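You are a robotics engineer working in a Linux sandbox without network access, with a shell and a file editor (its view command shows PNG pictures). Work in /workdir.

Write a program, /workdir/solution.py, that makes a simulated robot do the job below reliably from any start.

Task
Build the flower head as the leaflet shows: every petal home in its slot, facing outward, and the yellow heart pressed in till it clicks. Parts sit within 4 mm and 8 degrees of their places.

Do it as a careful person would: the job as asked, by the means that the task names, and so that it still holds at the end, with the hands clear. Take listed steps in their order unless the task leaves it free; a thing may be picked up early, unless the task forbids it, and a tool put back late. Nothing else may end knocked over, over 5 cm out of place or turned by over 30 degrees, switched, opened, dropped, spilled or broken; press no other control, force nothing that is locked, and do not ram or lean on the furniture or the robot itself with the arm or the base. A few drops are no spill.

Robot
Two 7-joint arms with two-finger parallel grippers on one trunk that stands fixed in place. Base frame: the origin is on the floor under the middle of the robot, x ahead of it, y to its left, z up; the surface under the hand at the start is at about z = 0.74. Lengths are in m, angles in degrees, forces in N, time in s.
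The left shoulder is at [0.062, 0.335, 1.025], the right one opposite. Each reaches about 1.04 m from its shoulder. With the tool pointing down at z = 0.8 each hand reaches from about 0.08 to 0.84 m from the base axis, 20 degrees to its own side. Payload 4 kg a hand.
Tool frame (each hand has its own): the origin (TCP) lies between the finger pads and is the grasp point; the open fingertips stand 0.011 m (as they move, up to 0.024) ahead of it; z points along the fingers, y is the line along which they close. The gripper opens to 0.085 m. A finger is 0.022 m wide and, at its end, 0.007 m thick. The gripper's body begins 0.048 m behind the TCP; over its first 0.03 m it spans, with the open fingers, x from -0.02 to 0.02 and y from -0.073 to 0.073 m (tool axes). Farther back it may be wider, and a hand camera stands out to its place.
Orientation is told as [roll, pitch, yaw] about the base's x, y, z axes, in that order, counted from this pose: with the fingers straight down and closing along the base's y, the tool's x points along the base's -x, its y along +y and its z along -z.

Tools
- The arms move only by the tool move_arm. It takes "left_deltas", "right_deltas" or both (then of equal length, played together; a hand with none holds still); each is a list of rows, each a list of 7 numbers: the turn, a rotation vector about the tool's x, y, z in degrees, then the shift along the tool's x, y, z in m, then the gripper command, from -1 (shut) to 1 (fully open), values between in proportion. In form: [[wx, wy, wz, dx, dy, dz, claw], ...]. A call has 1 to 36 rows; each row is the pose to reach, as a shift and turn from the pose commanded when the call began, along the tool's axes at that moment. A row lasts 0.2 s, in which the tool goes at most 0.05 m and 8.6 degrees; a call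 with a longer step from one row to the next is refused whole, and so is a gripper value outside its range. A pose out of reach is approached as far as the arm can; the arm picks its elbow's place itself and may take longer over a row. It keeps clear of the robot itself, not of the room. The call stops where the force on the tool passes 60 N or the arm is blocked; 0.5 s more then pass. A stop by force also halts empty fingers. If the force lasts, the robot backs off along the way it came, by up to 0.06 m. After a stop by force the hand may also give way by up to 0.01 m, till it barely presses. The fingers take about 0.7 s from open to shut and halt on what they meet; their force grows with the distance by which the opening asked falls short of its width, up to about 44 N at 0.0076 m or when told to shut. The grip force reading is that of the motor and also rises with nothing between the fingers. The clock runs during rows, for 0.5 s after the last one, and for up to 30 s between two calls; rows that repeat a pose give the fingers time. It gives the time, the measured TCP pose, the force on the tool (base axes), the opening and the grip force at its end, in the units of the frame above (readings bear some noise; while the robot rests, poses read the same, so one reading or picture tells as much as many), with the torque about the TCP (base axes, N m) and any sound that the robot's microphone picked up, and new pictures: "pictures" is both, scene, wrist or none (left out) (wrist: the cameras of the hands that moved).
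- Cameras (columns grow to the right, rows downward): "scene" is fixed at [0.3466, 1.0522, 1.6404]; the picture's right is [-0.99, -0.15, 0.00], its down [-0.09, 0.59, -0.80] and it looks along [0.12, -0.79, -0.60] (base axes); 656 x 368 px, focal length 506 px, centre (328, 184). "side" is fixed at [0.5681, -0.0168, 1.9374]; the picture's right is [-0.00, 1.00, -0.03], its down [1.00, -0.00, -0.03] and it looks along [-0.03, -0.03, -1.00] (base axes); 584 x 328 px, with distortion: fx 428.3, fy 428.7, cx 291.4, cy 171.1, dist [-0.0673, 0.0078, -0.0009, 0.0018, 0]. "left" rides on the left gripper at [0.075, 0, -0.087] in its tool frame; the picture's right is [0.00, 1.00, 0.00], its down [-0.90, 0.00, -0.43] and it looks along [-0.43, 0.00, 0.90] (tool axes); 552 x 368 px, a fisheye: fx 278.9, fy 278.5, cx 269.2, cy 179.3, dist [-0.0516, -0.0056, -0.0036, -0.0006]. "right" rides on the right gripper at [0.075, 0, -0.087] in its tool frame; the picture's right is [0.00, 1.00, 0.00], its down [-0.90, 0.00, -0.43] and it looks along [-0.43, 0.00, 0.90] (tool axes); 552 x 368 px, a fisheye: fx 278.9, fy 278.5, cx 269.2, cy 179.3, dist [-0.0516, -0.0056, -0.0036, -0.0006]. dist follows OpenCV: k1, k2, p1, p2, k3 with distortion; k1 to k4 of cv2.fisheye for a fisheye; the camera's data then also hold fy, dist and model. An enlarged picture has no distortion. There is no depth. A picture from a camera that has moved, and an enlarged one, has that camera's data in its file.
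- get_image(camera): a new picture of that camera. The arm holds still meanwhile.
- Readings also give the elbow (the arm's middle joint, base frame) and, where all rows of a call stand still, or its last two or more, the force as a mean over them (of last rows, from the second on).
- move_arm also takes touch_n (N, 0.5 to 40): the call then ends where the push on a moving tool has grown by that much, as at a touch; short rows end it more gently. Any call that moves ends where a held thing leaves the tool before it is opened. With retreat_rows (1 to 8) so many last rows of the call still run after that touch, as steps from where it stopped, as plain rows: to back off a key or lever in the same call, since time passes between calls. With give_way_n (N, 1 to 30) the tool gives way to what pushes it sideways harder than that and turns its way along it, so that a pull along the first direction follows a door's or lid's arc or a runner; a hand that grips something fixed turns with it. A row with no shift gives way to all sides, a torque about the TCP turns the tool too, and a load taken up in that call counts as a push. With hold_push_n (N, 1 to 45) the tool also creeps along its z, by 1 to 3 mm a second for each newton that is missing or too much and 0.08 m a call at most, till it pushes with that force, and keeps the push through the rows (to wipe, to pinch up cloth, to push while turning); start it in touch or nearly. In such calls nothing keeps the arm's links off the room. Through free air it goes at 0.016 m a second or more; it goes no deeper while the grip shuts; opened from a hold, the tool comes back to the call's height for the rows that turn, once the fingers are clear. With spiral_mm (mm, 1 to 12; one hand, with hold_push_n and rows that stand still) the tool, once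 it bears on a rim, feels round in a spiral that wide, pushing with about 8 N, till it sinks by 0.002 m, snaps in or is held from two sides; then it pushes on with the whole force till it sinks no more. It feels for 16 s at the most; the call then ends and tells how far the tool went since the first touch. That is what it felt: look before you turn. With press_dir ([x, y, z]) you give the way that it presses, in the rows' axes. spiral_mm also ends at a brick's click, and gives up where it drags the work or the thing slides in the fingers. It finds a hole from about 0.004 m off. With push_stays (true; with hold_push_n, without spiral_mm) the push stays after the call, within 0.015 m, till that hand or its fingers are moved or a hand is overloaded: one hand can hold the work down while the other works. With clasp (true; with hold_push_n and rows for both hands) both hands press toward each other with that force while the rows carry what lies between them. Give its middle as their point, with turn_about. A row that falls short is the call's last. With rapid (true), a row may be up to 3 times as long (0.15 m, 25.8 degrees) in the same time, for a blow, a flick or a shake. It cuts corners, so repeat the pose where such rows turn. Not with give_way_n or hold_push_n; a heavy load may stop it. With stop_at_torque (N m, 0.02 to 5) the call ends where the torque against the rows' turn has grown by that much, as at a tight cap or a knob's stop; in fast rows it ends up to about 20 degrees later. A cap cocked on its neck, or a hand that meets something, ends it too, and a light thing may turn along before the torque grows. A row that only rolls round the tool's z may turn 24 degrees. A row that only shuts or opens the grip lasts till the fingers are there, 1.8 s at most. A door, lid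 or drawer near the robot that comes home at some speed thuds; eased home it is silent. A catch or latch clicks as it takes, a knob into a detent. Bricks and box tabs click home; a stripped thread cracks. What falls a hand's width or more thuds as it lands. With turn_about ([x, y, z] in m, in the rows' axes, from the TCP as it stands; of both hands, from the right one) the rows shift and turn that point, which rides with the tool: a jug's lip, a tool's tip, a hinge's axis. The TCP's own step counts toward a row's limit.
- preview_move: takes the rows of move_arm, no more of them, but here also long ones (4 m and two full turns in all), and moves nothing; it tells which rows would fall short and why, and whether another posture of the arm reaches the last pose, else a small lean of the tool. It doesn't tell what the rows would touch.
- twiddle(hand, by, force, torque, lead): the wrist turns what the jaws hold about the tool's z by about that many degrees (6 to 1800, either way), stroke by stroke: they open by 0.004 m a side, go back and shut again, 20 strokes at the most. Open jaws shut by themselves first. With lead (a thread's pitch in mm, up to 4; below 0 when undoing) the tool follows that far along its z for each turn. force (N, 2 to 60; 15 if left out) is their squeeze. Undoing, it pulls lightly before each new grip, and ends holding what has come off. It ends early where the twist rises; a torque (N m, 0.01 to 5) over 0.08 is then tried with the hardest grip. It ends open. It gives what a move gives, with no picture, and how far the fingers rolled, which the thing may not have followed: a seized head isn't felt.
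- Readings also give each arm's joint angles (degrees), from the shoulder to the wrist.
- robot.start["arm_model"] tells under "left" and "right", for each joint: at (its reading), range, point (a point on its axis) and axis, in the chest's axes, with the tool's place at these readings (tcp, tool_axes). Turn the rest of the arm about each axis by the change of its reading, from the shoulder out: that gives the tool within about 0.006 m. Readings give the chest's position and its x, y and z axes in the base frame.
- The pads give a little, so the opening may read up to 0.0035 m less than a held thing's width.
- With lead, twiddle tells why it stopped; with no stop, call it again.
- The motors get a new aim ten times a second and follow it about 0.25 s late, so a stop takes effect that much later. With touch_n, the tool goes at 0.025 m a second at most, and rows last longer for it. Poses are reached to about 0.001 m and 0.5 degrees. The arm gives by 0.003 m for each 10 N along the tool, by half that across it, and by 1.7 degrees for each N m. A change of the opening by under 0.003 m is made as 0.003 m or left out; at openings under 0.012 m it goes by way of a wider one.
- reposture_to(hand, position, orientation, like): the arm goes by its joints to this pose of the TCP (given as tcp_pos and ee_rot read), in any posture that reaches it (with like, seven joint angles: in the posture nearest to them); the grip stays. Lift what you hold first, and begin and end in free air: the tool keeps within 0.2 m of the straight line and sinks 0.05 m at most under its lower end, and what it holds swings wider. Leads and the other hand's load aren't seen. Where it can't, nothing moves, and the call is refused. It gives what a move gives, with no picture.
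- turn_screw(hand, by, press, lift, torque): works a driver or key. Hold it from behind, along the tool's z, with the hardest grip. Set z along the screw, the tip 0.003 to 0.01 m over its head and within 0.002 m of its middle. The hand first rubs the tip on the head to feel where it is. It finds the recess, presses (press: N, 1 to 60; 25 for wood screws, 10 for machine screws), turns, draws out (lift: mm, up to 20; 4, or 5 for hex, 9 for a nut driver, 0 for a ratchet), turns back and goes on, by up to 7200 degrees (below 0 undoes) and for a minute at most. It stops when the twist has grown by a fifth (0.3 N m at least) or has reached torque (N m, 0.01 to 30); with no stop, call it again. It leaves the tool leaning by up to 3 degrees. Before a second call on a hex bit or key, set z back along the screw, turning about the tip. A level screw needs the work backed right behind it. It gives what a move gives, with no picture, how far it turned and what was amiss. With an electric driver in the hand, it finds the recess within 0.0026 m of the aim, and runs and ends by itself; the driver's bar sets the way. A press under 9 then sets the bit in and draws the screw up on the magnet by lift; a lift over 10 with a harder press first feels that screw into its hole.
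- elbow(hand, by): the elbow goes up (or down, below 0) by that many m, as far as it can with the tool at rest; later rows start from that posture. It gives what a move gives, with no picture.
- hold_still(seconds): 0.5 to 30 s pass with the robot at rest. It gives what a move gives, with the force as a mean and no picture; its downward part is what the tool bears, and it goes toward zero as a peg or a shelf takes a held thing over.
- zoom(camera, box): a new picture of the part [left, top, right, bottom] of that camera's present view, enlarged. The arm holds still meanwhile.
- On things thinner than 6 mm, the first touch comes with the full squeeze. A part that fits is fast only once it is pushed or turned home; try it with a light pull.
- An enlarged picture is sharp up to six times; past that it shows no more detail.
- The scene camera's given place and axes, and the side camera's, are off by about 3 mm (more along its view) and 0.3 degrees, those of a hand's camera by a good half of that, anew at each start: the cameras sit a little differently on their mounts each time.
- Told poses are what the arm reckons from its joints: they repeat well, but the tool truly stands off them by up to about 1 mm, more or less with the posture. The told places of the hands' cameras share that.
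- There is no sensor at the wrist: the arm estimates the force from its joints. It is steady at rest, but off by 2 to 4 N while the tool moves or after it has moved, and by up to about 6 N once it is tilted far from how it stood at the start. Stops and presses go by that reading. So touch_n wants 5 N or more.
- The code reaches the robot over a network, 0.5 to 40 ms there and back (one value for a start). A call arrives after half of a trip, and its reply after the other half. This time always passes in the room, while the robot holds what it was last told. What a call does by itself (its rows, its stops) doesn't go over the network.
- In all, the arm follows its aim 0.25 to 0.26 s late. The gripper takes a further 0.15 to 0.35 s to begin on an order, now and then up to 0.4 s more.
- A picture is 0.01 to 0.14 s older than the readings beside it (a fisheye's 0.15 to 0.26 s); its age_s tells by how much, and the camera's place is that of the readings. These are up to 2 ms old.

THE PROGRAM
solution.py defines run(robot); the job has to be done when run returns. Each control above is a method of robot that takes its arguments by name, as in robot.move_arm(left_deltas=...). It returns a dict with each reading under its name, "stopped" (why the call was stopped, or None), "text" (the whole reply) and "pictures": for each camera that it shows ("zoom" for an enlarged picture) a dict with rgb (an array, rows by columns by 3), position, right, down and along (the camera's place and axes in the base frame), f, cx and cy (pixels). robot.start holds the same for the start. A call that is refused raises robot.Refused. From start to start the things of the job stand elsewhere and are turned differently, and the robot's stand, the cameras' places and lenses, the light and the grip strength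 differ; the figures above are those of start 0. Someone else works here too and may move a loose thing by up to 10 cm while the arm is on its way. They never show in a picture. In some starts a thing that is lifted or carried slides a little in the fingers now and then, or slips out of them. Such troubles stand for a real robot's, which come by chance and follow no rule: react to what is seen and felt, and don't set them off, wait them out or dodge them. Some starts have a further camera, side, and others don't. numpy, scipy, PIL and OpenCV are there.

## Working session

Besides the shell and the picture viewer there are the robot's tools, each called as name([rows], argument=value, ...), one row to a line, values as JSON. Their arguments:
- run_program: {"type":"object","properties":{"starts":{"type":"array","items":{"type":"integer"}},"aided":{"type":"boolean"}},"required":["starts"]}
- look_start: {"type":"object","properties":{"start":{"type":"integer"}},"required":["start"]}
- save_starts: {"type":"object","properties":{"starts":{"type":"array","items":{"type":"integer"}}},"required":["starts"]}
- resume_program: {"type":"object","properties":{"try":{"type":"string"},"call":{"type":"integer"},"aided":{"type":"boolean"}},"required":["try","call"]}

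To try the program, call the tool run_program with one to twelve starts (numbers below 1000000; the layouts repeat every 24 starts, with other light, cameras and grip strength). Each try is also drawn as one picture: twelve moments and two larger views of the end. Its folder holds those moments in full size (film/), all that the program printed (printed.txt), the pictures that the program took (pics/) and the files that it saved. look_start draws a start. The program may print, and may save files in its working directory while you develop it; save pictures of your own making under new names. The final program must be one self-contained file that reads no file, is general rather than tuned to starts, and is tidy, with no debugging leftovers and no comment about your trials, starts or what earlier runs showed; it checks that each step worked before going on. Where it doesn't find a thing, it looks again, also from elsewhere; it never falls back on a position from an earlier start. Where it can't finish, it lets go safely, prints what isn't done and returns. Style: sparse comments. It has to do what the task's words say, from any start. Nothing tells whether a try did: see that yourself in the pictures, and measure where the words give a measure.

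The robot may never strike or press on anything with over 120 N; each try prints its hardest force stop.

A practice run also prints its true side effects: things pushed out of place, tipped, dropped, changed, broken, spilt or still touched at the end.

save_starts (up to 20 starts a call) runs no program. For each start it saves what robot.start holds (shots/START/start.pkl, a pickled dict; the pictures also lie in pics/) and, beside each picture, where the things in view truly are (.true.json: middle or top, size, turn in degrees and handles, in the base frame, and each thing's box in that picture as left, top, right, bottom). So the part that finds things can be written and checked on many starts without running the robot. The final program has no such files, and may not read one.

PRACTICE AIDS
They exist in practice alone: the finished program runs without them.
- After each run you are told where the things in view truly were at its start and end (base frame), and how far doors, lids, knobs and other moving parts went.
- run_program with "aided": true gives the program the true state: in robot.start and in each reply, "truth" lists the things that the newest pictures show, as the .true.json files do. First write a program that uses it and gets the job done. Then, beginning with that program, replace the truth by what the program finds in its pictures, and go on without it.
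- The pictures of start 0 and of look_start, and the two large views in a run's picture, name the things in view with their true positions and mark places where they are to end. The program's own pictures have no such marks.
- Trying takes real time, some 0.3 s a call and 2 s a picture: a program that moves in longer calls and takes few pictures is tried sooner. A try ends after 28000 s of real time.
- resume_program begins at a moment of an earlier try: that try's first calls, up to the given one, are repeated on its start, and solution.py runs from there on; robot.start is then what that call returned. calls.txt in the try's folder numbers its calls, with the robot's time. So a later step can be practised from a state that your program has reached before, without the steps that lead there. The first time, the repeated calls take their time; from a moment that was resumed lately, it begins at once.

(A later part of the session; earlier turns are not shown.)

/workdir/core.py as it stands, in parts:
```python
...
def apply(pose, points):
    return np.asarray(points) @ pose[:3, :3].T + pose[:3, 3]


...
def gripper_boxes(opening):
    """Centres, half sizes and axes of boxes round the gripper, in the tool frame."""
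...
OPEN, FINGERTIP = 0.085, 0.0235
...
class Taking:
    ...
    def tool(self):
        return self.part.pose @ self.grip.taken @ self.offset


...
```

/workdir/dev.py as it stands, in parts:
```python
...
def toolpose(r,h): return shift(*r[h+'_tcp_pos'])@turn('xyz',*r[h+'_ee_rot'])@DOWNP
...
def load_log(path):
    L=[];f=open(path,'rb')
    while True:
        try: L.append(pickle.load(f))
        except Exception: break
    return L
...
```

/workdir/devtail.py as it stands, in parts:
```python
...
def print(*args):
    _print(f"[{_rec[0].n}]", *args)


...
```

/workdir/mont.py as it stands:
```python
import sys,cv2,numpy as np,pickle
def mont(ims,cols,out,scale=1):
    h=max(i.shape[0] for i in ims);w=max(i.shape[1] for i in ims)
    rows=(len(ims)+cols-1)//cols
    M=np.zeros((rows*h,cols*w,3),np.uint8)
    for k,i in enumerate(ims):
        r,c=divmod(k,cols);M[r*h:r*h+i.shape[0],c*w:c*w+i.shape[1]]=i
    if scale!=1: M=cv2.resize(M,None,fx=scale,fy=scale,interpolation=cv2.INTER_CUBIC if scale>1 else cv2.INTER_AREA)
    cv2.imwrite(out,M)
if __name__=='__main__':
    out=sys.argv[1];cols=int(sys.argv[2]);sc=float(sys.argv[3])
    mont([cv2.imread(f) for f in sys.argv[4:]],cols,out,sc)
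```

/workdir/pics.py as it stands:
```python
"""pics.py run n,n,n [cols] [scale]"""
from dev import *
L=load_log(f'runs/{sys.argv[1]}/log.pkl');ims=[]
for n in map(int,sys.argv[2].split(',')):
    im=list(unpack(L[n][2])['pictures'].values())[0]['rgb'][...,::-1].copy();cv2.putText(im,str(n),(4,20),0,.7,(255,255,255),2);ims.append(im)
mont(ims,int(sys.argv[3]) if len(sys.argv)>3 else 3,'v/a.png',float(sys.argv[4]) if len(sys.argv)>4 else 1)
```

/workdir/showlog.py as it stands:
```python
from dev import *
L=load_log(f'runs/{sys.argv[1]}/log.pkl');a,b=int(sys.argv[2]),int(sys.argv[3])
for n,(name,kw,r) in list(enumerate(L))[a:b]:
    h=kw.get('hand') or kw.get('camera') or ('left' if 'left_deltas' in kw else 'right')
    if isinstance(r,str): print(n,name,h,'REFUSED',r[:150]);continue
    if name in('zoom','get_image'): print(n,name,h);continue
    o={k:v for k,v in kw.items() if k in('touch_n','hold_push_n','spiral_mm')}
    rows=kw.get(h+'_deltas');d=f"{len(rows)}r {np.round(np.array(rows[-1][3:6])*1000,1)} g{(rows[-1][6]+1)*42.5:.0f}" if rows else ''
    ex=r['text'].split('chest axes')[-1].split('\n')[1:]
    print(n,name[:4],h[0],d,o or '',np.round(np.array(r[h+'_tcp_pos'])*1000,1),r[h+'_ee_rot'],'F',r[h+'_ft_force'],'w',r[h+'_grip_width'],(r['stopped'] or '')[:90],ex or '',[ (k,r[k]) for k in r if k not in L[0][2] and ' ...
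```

```bash
cd /workdir; python3 showlog.py 026_start35 620 634 | cut -c1-190; echo; python3 showlog.py 026_start56 717 731 | cut -c1-190; echo; grep -n -E "Setback|hub again|FAILED|found|look_for" runs/026_start{50,52,24}/printed.txt | cut -c1-250
```

```text
620 move r 2r [ 0.6 -0.   3.4] g0  [427.2  67.4 996.2] [0.2, -9.8, 44.0] F [0.0, -0.4, -0.1] w 0.0127   
621 zoom right
622 zoom left
623 move r 6r [ 20.3   0.2 107.9] g0  [425.6  66.4 887. ] [0.1, -9.7, 43.5] F [-1.4, -1.2, 2.0] w 0.0127   
624 zoom right
625 move r 1r [-0.6 -0.7  2.4] g0  [427.4  67.  884.9] [0.1, -9.7, 43.5] F [-1.1, -0.8, 2.4] w 0.0127   
626 move r 8r [ 2.3  0.  13.8] g0 {'touch_n': 7} [426.3  66.5 871.4] [0.2, -9.6, 43.5] F [-3.0, -0.3, 3.1] w 0.0127   
627 move r 10r [ 3.2  0.  18.9] g0 {'touch_n': 14} [426.2  66.6 865.9] [0.1, -9.7, 43.5] F [-3.9, -0.3, 2.7] w 0.0127 stopped in row 8 (right hand): the force on the tool changed by as much 
628 move r 1r [-0.  0.  0.] g17  [426.2  66.5 866. ] [-0.2, -9.9, 43.6] F [-3.8, -0.2, 3.0] w 0.0127   
629 move r 1r [-0.  0.  0.] g17  [426.2  66.4 866. ] [-0.2, -9.9, 43.6] F [-3.8, -0.2, 2.8] w 0.0127   
630 move r 1r [-0.  0.  0.] g17  [426.2  66.4 866. ] [-0.2, -9.9, 43.6] F [-3.7, -0.1, 3.1] w 0.0127   
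631 move r 8r [-10.1   0.1 -89.1] g17  [422.9  63.1 955.4] [-0.3, -9.5, 43.5] F [-0.9, -0.4, 0.5] w 0.0168   
632 move r 1r [ 0.  0. -0.] g85  [422.9  63.3 955.6] [-0.3, -9.5, 43.5] F [-0.9, -0.4, 0.7] w 0.0853   
633 zoom right

717 repo l   [ 617.5  200.8 1028.3] [0.0, -42.0, -115.0] F [-3.9, 1.8, -3.5] w 0.0851   
718 move l 2r [-0.  0.  0.] g85  [ 617.5  200.8 1028.1] [0.0, -42.0, -115.0] F [-3.9, 1.8, -3.5] w 0.0851   
719 zoom left
720 move r 6r [ 20.6   0.2 107. ] g0  [515.8   5.2 886.6] [0.2, -10.1, 112.2] F [-0.9, 0.3, -1.1] w 0.0133   
721 zoom right
722 move r 1r [ 1.  -0.6  1.6] g0  [517.4   4.4 885.2] [0.1, -10.6, 112.3] F [-0.9, 1.2, -1.7] w 0.0133   
723 move r 8r [ 2.5 -0.  13.8] g0 {'touch_n': 7} [516.8   5.5 871.6] [0.1, -10.8, 112.3] F [-2.5, 3.0, 0.6] w 0.0133   
724 move r 10r [ 3.4 -0.  18.9] g0 {'touch_n': 14} [516.8   5.7 865. ] [-0.3, -10.7, 112.4] F [-0.2, 2.6, 1.1] w 0.0133 stopped in row 9 (right hand): the force on the tool changed by as muc
725 move r 1r [ 0. -0.  0.] g17  [516.8   5.6 865.2] [-0.3, -10.4, 112.3] F [-0.3, 1.8, 2.0] w 0.0129   
726 move r 1r [ 0. -0.  0.] g17  [516.8   5.6 865.2] [-0.3, -10.4, 112.3] F [-0.5, 1.8, 2.3] w 0.0129   
727 move r 1r [ 0. -0.  0.] g17  [516.8   5.6 865.2] [-0.3, -10.4, 112.3] F [-0.4, 1.8, 2.1] w 0.0129   
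728 move r 8r [-11.1  -0.3 -89. ] g17  [519.4   0.4 954.6] [0.0, -10.5, 112.3] F [0.2, 1.6, -2.2] w 0.0164   
729 move r 1r [0. 0. 0.] g85  [519.3   0.8 954.7] [0.1, -10.5, 112.3] F [-0.2, 1.2, -2.5] w 0.0851   
730 zoom right

runs/026_start50/printed.txt:2:[60] found {0: 7, 1: 6, 3: 1, 2: 5} [(1, [277.0, -83.0, 752.0], [-22.0, 0.0, 42.0]), (0, [708.0, 298.0, 755.0], [-8.0, -0.0, 34.0]), (2, [471.0, -315.0, 760.0], [84.0, 0.0, 53.0]), (2, [299.0, -265.0, 757.0], [131.0, 3.
runs/026_start50/printed.txt:4:[88] Setback: the heart isn't where it was laid.
runs/026_start50/printed.txt:6:[126] found {0: 7, 1: 6, 3: 1, 2: 5} [(3, [624.0, -70.0, 763.0], [137.0, 0.0, 78.0]), (1, [277.0, -83.0, 753.0], [-22.0, 0.0, 41.0]), (0, [707.0, 297.0, 756.0], [-8.0, 0.0, 34.0]), (2, [471.0, -315.0, 760.0], [84.0, 0.0
runs/026_start50/printed.txt:54:[543] Setback: a part slipped out of the fingers.
runs/026_start50/printed.txt:56:[585] found {3: 1, 2: 3} [(3, [625.0, -71.0, 762.0], [137.0, 0.0, 78.0]), (2, [378.0, -408.0, 760.0], [58.0, -0.0, 53.0]), (2, [299.0, -265.0, 759.0], [131.0, 2.0, 68.0]), (2, [298.0, -420.0, 756.0], [169.0, 0.0, 73.0]
runs/026_start50/printed.txt:61:[622] Setback: a part slipped out of the fingers.
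runs/026_start50/printed.txt:63:[664] found {3: 1, 2: 2} [(3, [625.0, -71.0, 763.0], [137.0, 0.0, 79.0]), (2, [289.0, -376.0, 758.0], [119.0, 2.0, 68.0]), (2, [299.0, -265.0, 758.0], [131.0, 3.0, 68.0])]
runs/026_start50/printed.txt:65:[680] look_down FAILED
runs/026_start50/printed.txt:66:[680] hub again
runs/026_start50/printed.txt:67:[690] Setback: the hub has been moved.
runs/026_start50/printed.txt:71:[747] found {3: 1, 2: 1} [(3, [625.0, -71.0, 762.0], [137.0, 0.0, 78.0]), (2, [299.0, -265.0, 755.0], [131.0, 2.0, 66.0])]
runs/026_start52/printed.txt:2:[60] found {0: 7, 1: 6, 3: 1, 2: 5} [(3, [590.0, 70.0, 764.0], [-179.0, 0.0, 79.0]), (0, [490.0, 403.0, 753.0], [-103.0, 1.0, 11.0]), (0, [852.0, 232.0, 755.0], [58.0, 2.0, 32.0]), (2, [537.0, -263.0, 758.0], [-26.0, 1.
runs/026_start52/printed.txt:50:[485] look_down FAILED
runs/026_start52/printed.txt:51:[485] hub again
runs/026_start52/printed.txt:52:[495] Setback: the hub has been moved.
runs/026_start52/printed.txt:56:[559] look_for [ 425. -325.  757.] (2, array([ 424.8, -304.2,  758. ]))
runs/026_start52/printed.txt:57:[559] found {3: 1, 2: 4} [(3, [665.0, 109.0, 763.0], [149.0, 0.0, 80.0]), (2, [537.0, -263.0, 758.0], [-27.0, -0.0, 61.0]), (2, [470.0, -452.0, 756.0], [145.0, 0.0, 67.0]), (2, [438.0, -267.0, 758.0], [-61.0, 28.0, 60.
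runs/026_start24/printed.txt:2:[60] found {0: 7, 1: 6, 2: 5, 3: 1} [(3, [553.0, 121.0, 764.0], [-23.0, 0.0, 79.0]), (0, [721.0, 391.0, 754.0], [-87.0, -2.0, 25.0]), (2, [411.0, -399.0, 757.0], [137.0, -1.0, 68.0]), (2, [401.0, -255.0, 760.0], [-0.0, 
runs/026_start24/printed.txt:41:[406] Setback: no medium petal to take.
runs/026_start24/printed.txt:43:[447] found {1: 1, 2: 5, 3: 1} [(3, [399.0, -164.0, 763.0], [-61.0, 0.0, 79.0]), (2, [401.0, -255.0, 761.0], [-0.0, 0.0, 53.0]), (2, [436.0, -34.0, 756.0], [-162.0, -0.0, 65.0]), (2, [411.0, -399.0, 758.0], [137.0, 0.0
runs/026_start24/printed.txt:48:[486] Setback: no way for the left hand.
```

```bash
cd /workdir; python3 pics.py 026_start35 621,622,624,633,638,641 3 1.1
```

```text
(no output)
```

View /workdir/v/a.png

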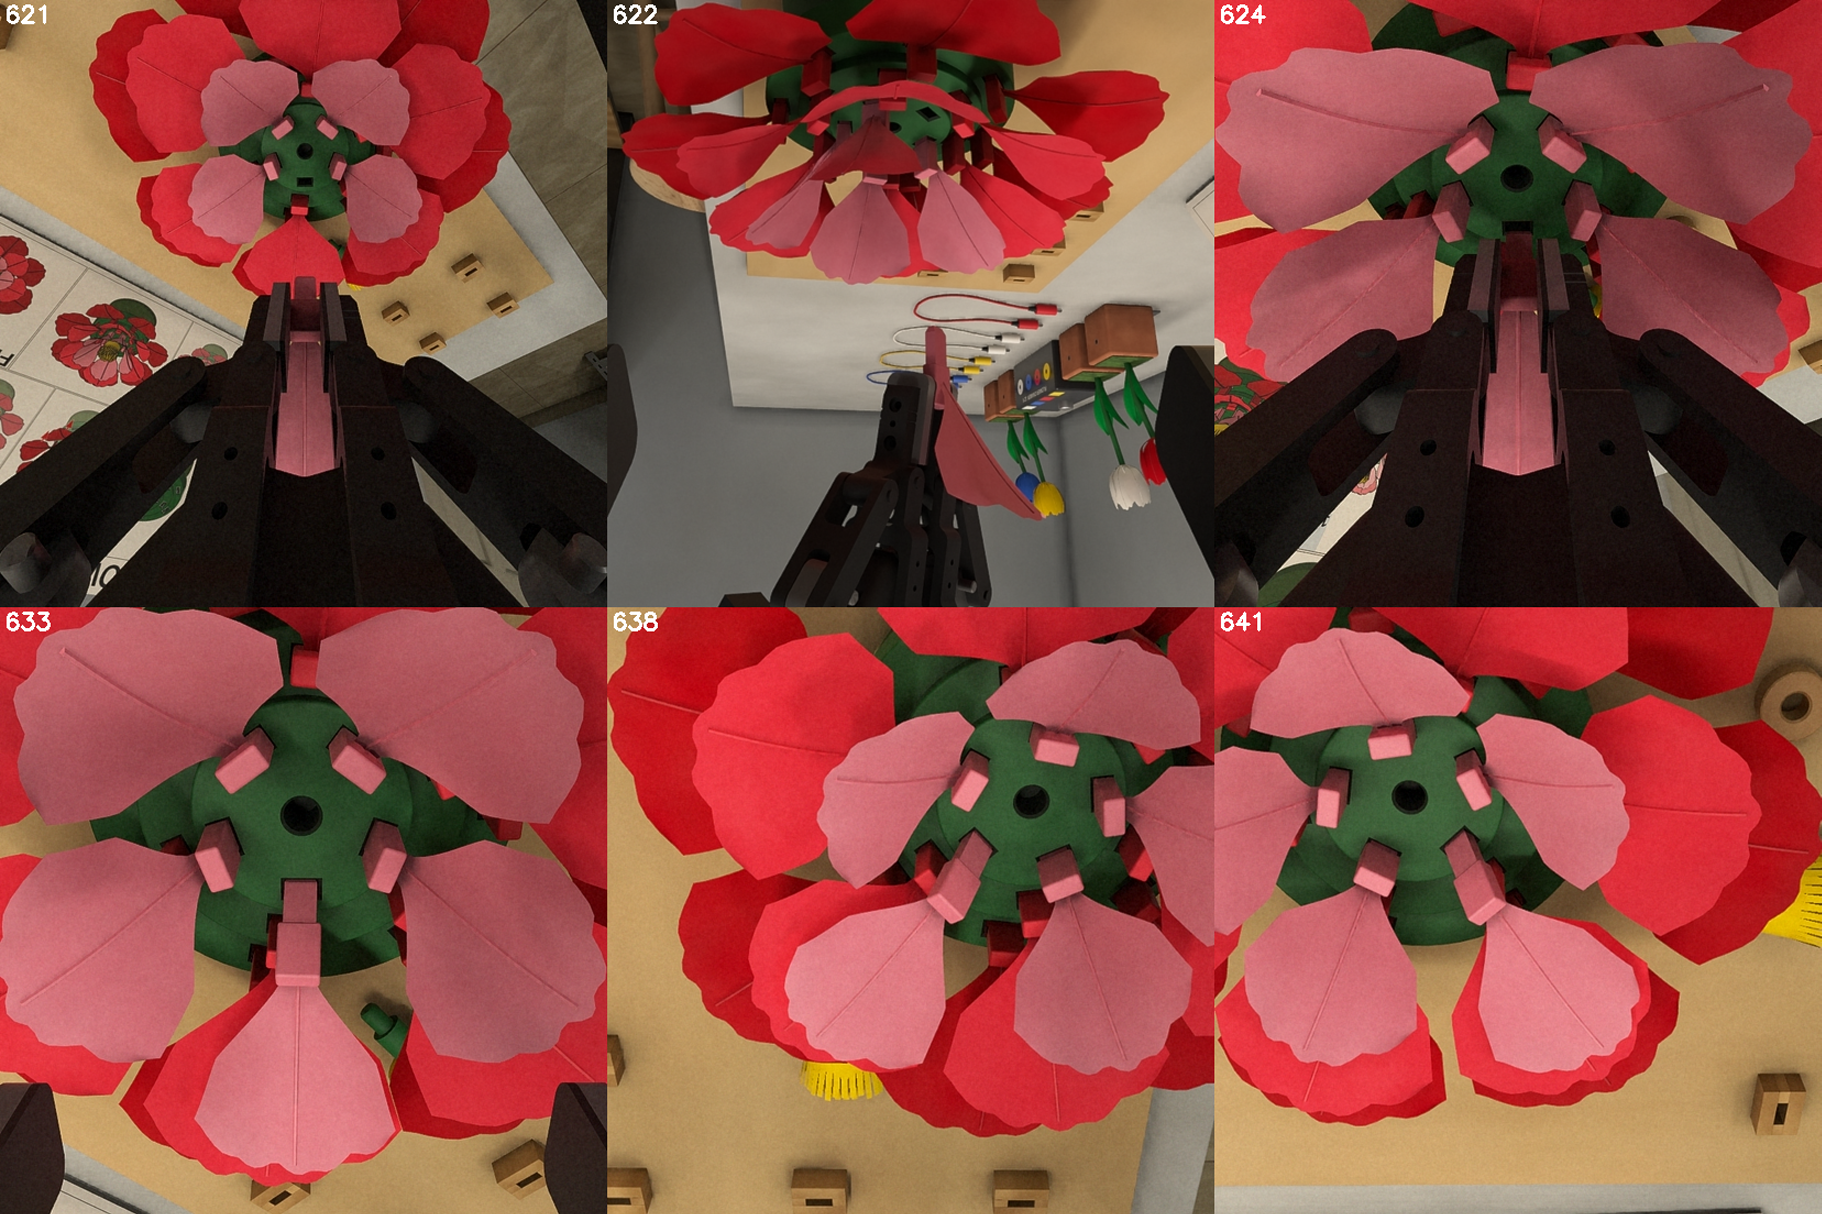

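```bash
cd /workdir; cat > t28.py <<'E'
from dev import *
def boxgaps(tool,opening,cloud):
    c,h,a=gripper_boxes(opening);local=apply(inv(tool),cloud);out=[]
    for ci,hi,ai in zip(c,h,a):
        d=(np.abs((local-ci)@ai)-hi).max(1);k=d.argmin();out.append((d[k]*1000,k))
    return out
for run in sys.argv[1:]:
    L=load_log(f'runs/{run}/log.pkl');S=[(n,pickle.loads(d)) for n,d in load_log(f'runs/{run}/states.pkl')]
    for (n0,s0),(n1,s1) in zip(S,S[1:]):
        arm=next((a for a in s0['arms'] if a.held),None)
        if not arm or arm.held.kind not in eval(os.environ.get('K','[2]')): continue
        h=arm.name
        pr=[n for n in range(n0+1,n1+1) if L[n][1].get('touch_n')==14]
        if not pr: continue
        n=pr[-1];r=L[n][2];tool=toolpose(r,h)
        ws=[];m=n+1
        while len(L[m][1].get(h+'_deltas',[]))==1: ws.append(L[m][2][h+'_grip_width']*1000);m+=1
        asked=(L[n+1][1][h+'_deltas'][0][6]+1)*42.5
        w=s1['world'];a1=next(a for a in s1['arms'] if a.name==h)
        pose=tool@inv(a1.grip.settled)
        others=[t for k,t in w.seated.items() if norm(t.pose[:3,3]-pose[:3,3])>0.008]
        nb=sum(t.kind==arm.held.kind and norm(t.pose[:3,3]-pose[:3,3])<0.035*(1+(2-t.kind)*.3) for t in others)
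        cloud=np.concatenate([t.cloud for t in others]+[w.hub.cloud])
        g=boxgaps(tool,0.017,cloud)
        loc=inv(pose)@tool
        print(run[4:],n,'nb',nb,'lean',arm.grip.lean,'tipx,z',(apply(loc,[0,0,FINGERTIP])*1000)[[0,2]].round(1),'w0 %.1f'%(r[h+'_grip_width']*1000),'ask %.1f'%asked,'got',np.round(ws,1),'gaps',np.round([x[0] for x in g[:6]],1),'F',L[n+1][2][h+'_ft_force'],'***' if ws[-1]<asked-1.5 else '')
E
python3 t28.py $(ls runs | grep -E '^02[136]_') | sort -k4,4n -k6,6n | grep -v "nb 0" | cut -c1-200
```

```text
start11 544 nb 1 lean 0 tipx,z [-9.   2.7] w0 12.8 ask 17.0 got [16.3] gaps [ 1.6  1.6  0.6  6.6  9.3 15.5] F [0.4, -3.0, 1.4] 
start24 622 nb 1 lean 0 tipx,z [-7.7  2.6] w0 12.8 ask 17.0 got [16.8] gaps [ 1.3  1.3  1.8  6.5 12.1 13.7] F [-2.1, 3.9, 1.1] 
start27 543 nb 1 lean 0 tipx,z [-7.4  5.2] w0 12.8 ask 17.0 got [16.3] gaps [ 3.7  3.7  8.6  2.9 16.3  9.5] F [1.9, 1.2, 2.5] 
start30 548 nb 1 lean 0 tipx,z [-8.3  6.2] w0 12.9 ask 17.0 got [16.4] gaps [ 4.6  3.9  9.6  3.7 15.6  9.4] F [-0.9, 2.0, -0.4] 
start31 548 nb 1 lean 0 tipx,z [-7.6  4.5] w0 12.7 ask 17.0 got [16.3] gaps [ 2.2  3.4  2.5 10.1  7.3 16.7] F [-2.6, 0.4, 0.5] 
start32 651 nb 1 lean 0 tipx,z [-8.1 11.4] w0 12.7 ask 17.0 got [16.3] gaps [ 2.1  5.4  7.4 15.5  8.  16.7] F [-2.2, 2.4, 0.4] 
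start34 550 nb 1 lean 0 tipx,z [-7.8  3.4] w0 12.9 ask 17.0 got [16.5] gaps [ 2.4  2.4  1.4 12.   9.3 14.6] F [4.3, -1.1, 1.2] 
start35 544 nb 1 lean 0 tipx,z [-7.3  3. ] w0 12.7 ask 17.0 got [16.4] gaps [ 2.1  1.9  1.2 11.   9.1 15.9] F [3.1, -0.5, -1.9] 
start50 607 nb 1 lean 0 tipx,z [-6.6  5.4] w0 12.9 ask 17.0 got [16.5] gaps [ 2.6  3.7  3.1  8.8  7.7 16.9] F [4.1, -0.9, 1.3] 
start6 551 nb 1 lean 0 tipx,z [-7.6  6.1] w0 12.9 ask 17.0 got [16.4] gaps [ 4.9  4.   9.7  4.4 15.1  9.9] F [1.3, 3.1, 4.1] 
start0 660 nb 1 lean 10 tipx,z [-3.8  6.9] w0 13.3 ask 17.0 got [16.3] gaps [ 3.   3.2  2.9 11.6  8.5 14.7] F [-0.9, 2.4, 0.0] 
start26 565 nb 1 lean 10 tipx,z [-7.2  9.7] w0 12.7 ask 17.0 got [16.4] gaps [ 2.6  5.6  5.2 13.5  9.7 12.3] F [1.8, -0.2, 0.5] 
start28 591 nb 1 lean 10 tipx,z [-6.2  5.6] w0 12.7 ask 17.0 got [16.4] gaps [ 2.4  2.4 12.2  2.1 12.8 10.2] F [1.7, -3.0, 1.8] 
start29 542 nb 1 lean 10 tipx,z [-8.8  4.7] w0 13.1 ask 17.0 got [16.3] gaps [ 1.6  1.4  1.1 12.3  9.2 10.7] F [-3.3, -0.7, 1.7] 
start33 642 nb 1 lean 10 tipx,z [-5.7  6.1] w0 12.9 ask 17.0 got [16.4] gaps [ 2.2  2.4 11.7  1.9 13.2  9.7] F [0.1, -2.4, 4.4] 
start52 642 nb 1 lean 10 tipx,z [-6.   6.1] w0 13.3 ask 17.0 got [17.2] gaps [ 2.9  2.9  2.4 11.7 10.2 13.2] F [2.3, -0.1, 1.2] 
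start25 631 nb 1 lean 20 tipx,z [-6.9  7.4] w0 12.8 ask 17.0 got [16.3] gaps [ 1.9  2.1  1.2 11.8 10.8 10.7] F [-1.4, -2.3, 1.1] 
start49 631 nb 1 lean 20 tipx,z [-6.7  8.3] w0 13.2 ask 17.0 got [16.8] gaps [ 2.7  2.8 13.2  2.8  8.2 12.1] F [0.0, 2.0, 2.1] 
start56 618 nb 1 lean 20 tipx,z [-6.2  8.4] w0 12.9 ask 17.0 got [16.4] gaps [ 3.3  3.1  3.  11.4 11.8  8.7] F [-0.8, 0.5, 0.4] 
start0 716 nb 2 lean 0 tipx,z [-8.3  7.7] w0 12.9 ask 17.0 got [16.3] gaps [1.3 3.2 5.5 5.8 6.2 9.4] F [1.8, 0.2, 2.2] 
start11 569 nb 2 lean 0 tipx,z [-9.1  9.3] w0 13.1 ask 17.0 got [16.] gaps [2.2 2.4 6.9 7.  7.3 8.4] F [-2.0, -1.0, 1.7] 
start11 624 nb 2 lean 0 tipx,z [-8.9  5.6] w0 12.8 ask 17.0 got [16.] gaps [ 4.3 -0.2  3.4  3.2  9.8  5.2] F [0.2, -2.2, 2.0] 
start24 678 nb 2 lean 0 tipx,z [-8.9  5.4] w0 12.8 ask 17.0 got [16.] gaps [0.8 3.4 3.4 3.5 5.6 9. ] F [0.4, 2.2, 1.3] 
start25 689 nb 2 lean 0 tipx,z [-7.1  6.2] w0 13.1 ask 17.0 got [16.] gaps [2.3 1.9 3.7 4.2 7.1 7.9] F [-1.5, 0.3, -0.3] 
start27 628 nb 2 lean 0 tipx,z [-8.3  6. ] w0 12.8 ask 17.0 got [16.] gaps [3.3 0.9 3.9 3.9 8.4 6.6] F [-0.3, -0.4, 3.1] 
start28 702 nb 2 lean 0 tipx,z [-8.   5.1] w0 12.7 ask 17.0 got [13.2] gaps [1.3 2.9 3.3 3.1 6.  8.3] F [0.9, 0.4, 1.6] ***
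start31 606 nb 2 lean 0 tipx,z [-6.4  5.5] w0 12.7 ask 17.0 got [12.7] gaps [2.8 1.4 3.3 3.4 7.6 7.2] F [-1.7, -2.7, 1.7] ***
start31 702 nb 2 lean 0 tipx,z [-7.8  6. ] w0 13.2 ask 17.0 got [15.6] gaps [0.9 3.4 4.  3.5 6.5 8.2] F [-0.5, -0.7, -0.7] 
start34 607 nb 2 lean 0 tipx,z [-7.9  6.1] w0 13.2 ask 17.0 got [15.9] gaps [1.7 2.6 4.2 4.3 6.4 7.8] F [-2.1, 1.3, 0.1] 
start35 572 nb 2 lean 0 tipx,z [-7.3  6.4] w0 13.2 ask 17.0 got [16.4] gaps [2.3 2.1 5.1 5.1 7.5 8. ] F [1.3, 3.0, 0.8] 
start49 687 nb 2 lean 0 tipx,z [-7.3  5.9] w0 12.9 ask 17.0 got [15.9] gaps [ 4.5 -0.7  3.5  3.8  9.9  5.2] F [3.7, -4.2, 2.9] 
start56 588 nb 2 lean 0 tipx,z [-6.8 11.7] w0 13.3 ask 17.0 got [16.4] gaps [2.5 2.3 7.  8.  7.8 8.4] F [-1.5, 1.1, 1.1] 
start56 904 nb 2 lean 0 tipx,z [-8.1  7.9] w0 13.3 ask 17.0 got [16.4] gaps [3.2 1.3 5.9 5.6 8.1 6.8] F [-3.8, -3.2, 0.0] 
start25 606 nb 2 lean 10 tipx,z [-6.2  5.9] w0 12.8 ask 17.0 got [16.] gaps [ 2.4 -1.9  2.1  1.5 11.2  5. ] F [0.1, -1.8, 2.1] 
start26 649 nb 2 lean 10 tipx,z [-5.3  6.4] w0 12.7 ask 17.0 got [16.1] gaps [2.4 1.7 2.1 2.1 8.3 7.6] F [-1.9, 0.8, 0.3] 
start27 572 nb 2 lean 10 tipx,z [-6.1  6.4] w0 13.3 ask 17.0 got [13.9] gaps [3.4 0.8 2.9 3.  9.  7.3] F [1.1, -0.5, 3.5] ***
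start28 649 nb 2 lean 10 tipx,z [-7.1  7.5] w0 12.7 ask 17.0 got [16.] gaps [1.8 2.5 3.2 3.3 8.5 9.4] F [0.7, 3.2, 2.0] 
start29 568 nb 2 lean 10 tipx,z [-5.6  5.2] w0 13.1 ask 17.0 got [15.7] gaps [1.5 1.5 0.6 0.2 8.8 8.9] F [-2.3, -1.1, 3.5] 
start29 596 nb 2 lean 10 tipx,z [-4.9  6. ] w0 13.1 ask 17.0 got [13.1] gaps [ 3.  -0.9  2.1  2.3 10.   6.2] F [0.6, 0.4, 3.4] ***
start30 647 nb 2 lean 10 tipx,z [-7.1  5.2] w0 13.3 ask 17.0 got [16.] gaps [1.9 1.5 1.5 1.3 8.1 7.4] F [-0.8, 0.7, 4.0] 
start32 679 nb 2 lean 10 tipx,z [-7.5  7.8] w0 12.7 ask 17.0 got [16.3] gaps [3.6 0.7 3.6 3.7 9.3 7.9] F [1.3, -3.3, 0.8] 
start32 779 nb 2 lean 10 tipx,z [-6.3  4.7] w0 13.2 ask 17.0 got [16.3] gaps [2.3 0.6 1.5 1.1 9.3 6.3] F [0.1, 1.8, 0.3] 
start33 670 nb 2 lean 10 tipx,z [-6.6  5.2] w0 13.3 ask 17.0 got [15.7] gaps [2.1 0.1 1.2 1.6 8.7 6.2] F [1.2, -4.2, 2.4] 
start33 697 nb 2 lean 10 tipx,z [-6.3  5.5] w0 13.3 ask 17.0 got [13.3 13.3 13.3] gaps [2.6 1.4 2.2 1.8 8.4 7.1] F [1.7, 1.0, 4.5] ***
start34 661 nb 2 lean 10 tipx,z [-6.5  5.8] w0 13.2 ask 17.0 got [15.9] gaps [ 0.   2.9  1.9  2.2  6.1 10.2] F [-1.5, 2.4, 0.9] 
start35 627 nb 2 lean 10 tipx,z [-6.7  5.2] w0 12.7 ask 17.0 got [12.7 12.7 12.7] gaps [-0.1  2.4  1.7  1.6  6.  10. ] F [-3.8, -0.2, 3.0] ***
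start49 604 nb 2 lean 10 tipx,z [-5.7  5.2] w0 12.9 ask 17.0 got [15.9] gaps [ 1.8 -1.1  1.4  1.3 10.3  6.2] F [0.7, 1.8, 0.4] 
start50 703 nb 2 lean 10 tipx,z [-10.9   9.3] w0 12.9 ask 17.0 got [15.9] gaps [3.5 1.  4.8 5.3 9.8 9.1] F [0.7, -1.1, 0.3] 
start50 799 nb 2 lean 10 tipx,z [-5.   6.7] w0 12.9 ask 17.0 got [15.9] gaps [0.9 2.9 2.5 2.2 7.  9.2] F [2.7, -0.9, -0.1] 
start52 704 nb 2 lean 10 tipx,z [-7.   5.3] w0 12.8 ask 17.0 got [16.] gaps [2.5 1.6 1.3 1.4 8.  7.6] F [1.3, -2.2, 1.5] 
start52 765 nb 2 lean 10 tipx,z [-6.9  6.1] w0 12.8 ask 17.0 got [16.] gaps [2.6 1.4 1.9 2.1 8.4 7.6] F [-0.8, -1.7, 2.7] 
start56 724 nb 2 lean 10 tipx,z [-7.1  6. ] w0 13.3 ask 17.0 got [12.9 12.9 12.9] gaps [ 2.1 -0.9  1.6  1.4  9.7  6.6] F [-0.3, 1.8, 2.0] ***
start6 639 nb 2 lean 10 tipx,z [-5.6  6.7] w0 12.9 ask 17.0 got [16.1] gaps [2.3 1.9 2.4 2.7 8.2 7.9] F [0.4, 2.3, 1.2] 
start0 601 nb 2 lean 20 tipx,z [-6.9  8.1] w0 13.3 ask 17.0 got [16.3] gaps [ 2.4 -0.3  1.8  1.3 12.3  9.4] F [-2.3, -1.1, 2.6] 
start24 564 nb 2 lean 20 tipx,z [-6.6  7.9] w0 12.8 ask 17.0 got [16.] gaps [1.3 2.4 2.  1.6 9.5 9.6] F [-0.6, 0.6, 0.4] 
start26 593 nb 2 lean 20 tipx,z [-5.6  8.8] w0 12.7 ask 17.0 got [16.4] gaps [ 3.2 -1.7  2.4  2.4 12.1 10.2] F [1.7, -1.1, 3.2] 
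start30 587 nb 2 lean 20 tipx,z [-5.9  8. ] w0 12.9 ask 17.0 got [16.] gaps [ 2.3 -1.3  1.7  1.6 12.   8.7] F [2.3, -0.2, 1.6] 
start6 579 nb 2 lean 20 tipx,z [-6.1  8.2] w0 13.3 ask 17.0 got [16.1] gaps [ 2.6  1.4  1.7  1.6 10.2  9.4] F [0.1, 0.3, 4.5] 
```

```bash
cd /workdir; ls; wc -l src/*.py; cat build.sh res.sh
```

```text
__pycache__
big_tri.npy
brief.sh
build.sh
cal0.npy
core.py
dev.py
devtail.py
diag.py
e1.py
e2.py
e3.py
edit.py
ends.py
fitheart.py
fithub.py
fithub2.py
fitpet.py
fitpet2.py
grip0.py
kin0.py
lib0.py
mc.py
med_tri.npy
model_big.pkl
model_med.pkl
model_sm.pkl
mont.py
pics
pics.py
res.sh
runs
shots
showlog.py
showsurvey.py
sm_tri.npy
solution.py
src
start0
t1.py
t10.py
t11.py
t12.py
t13.py
t14.py
t15.py
t16.py
t17.py
t18.py
t19.py
t2.py
t20.py
t21.py
t22.py
t23.py
t24.py
t25.py
t26.py
t27.py
t28.py
t3.py
t4.py
t5.py
t6.py
t7.py
t8.py
t9.py
tr.py
tri.py
v
vis0.py
   287 src/a_shapes.py
   270 src/b_vision.py
   408 src/c_world.py
   170 src/d_arms.py
   394 src/e_plans.py
   171 src/f_rig.py
   460 src/g_job.py
  2160 total
#!/bin/sh
cd /workdir && cat src/*.py > core.py && if [ "$1" = final ]; then cp core.py solution.py; else cat core.py devtail.py > solution.py; fi
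python3 -m py_compile solution.py
#!/bin/sh
# res.sh run n | res.sh
cd /workdir
if [ -z "$1" ]; then sed -i "s/^RESUME = .*/RESUME = None/" devtail.py; else sed -i "s/^RESUME = .*/RESUME = ('$1', $2)/" devtail.py
python3 -c "
from dev import *
L=load_log('runs/$1/log.pkl');print('call',$2-sum(isinstance(l[2],str) for l in L[:$2+1]))"; fi
./build.sh
```

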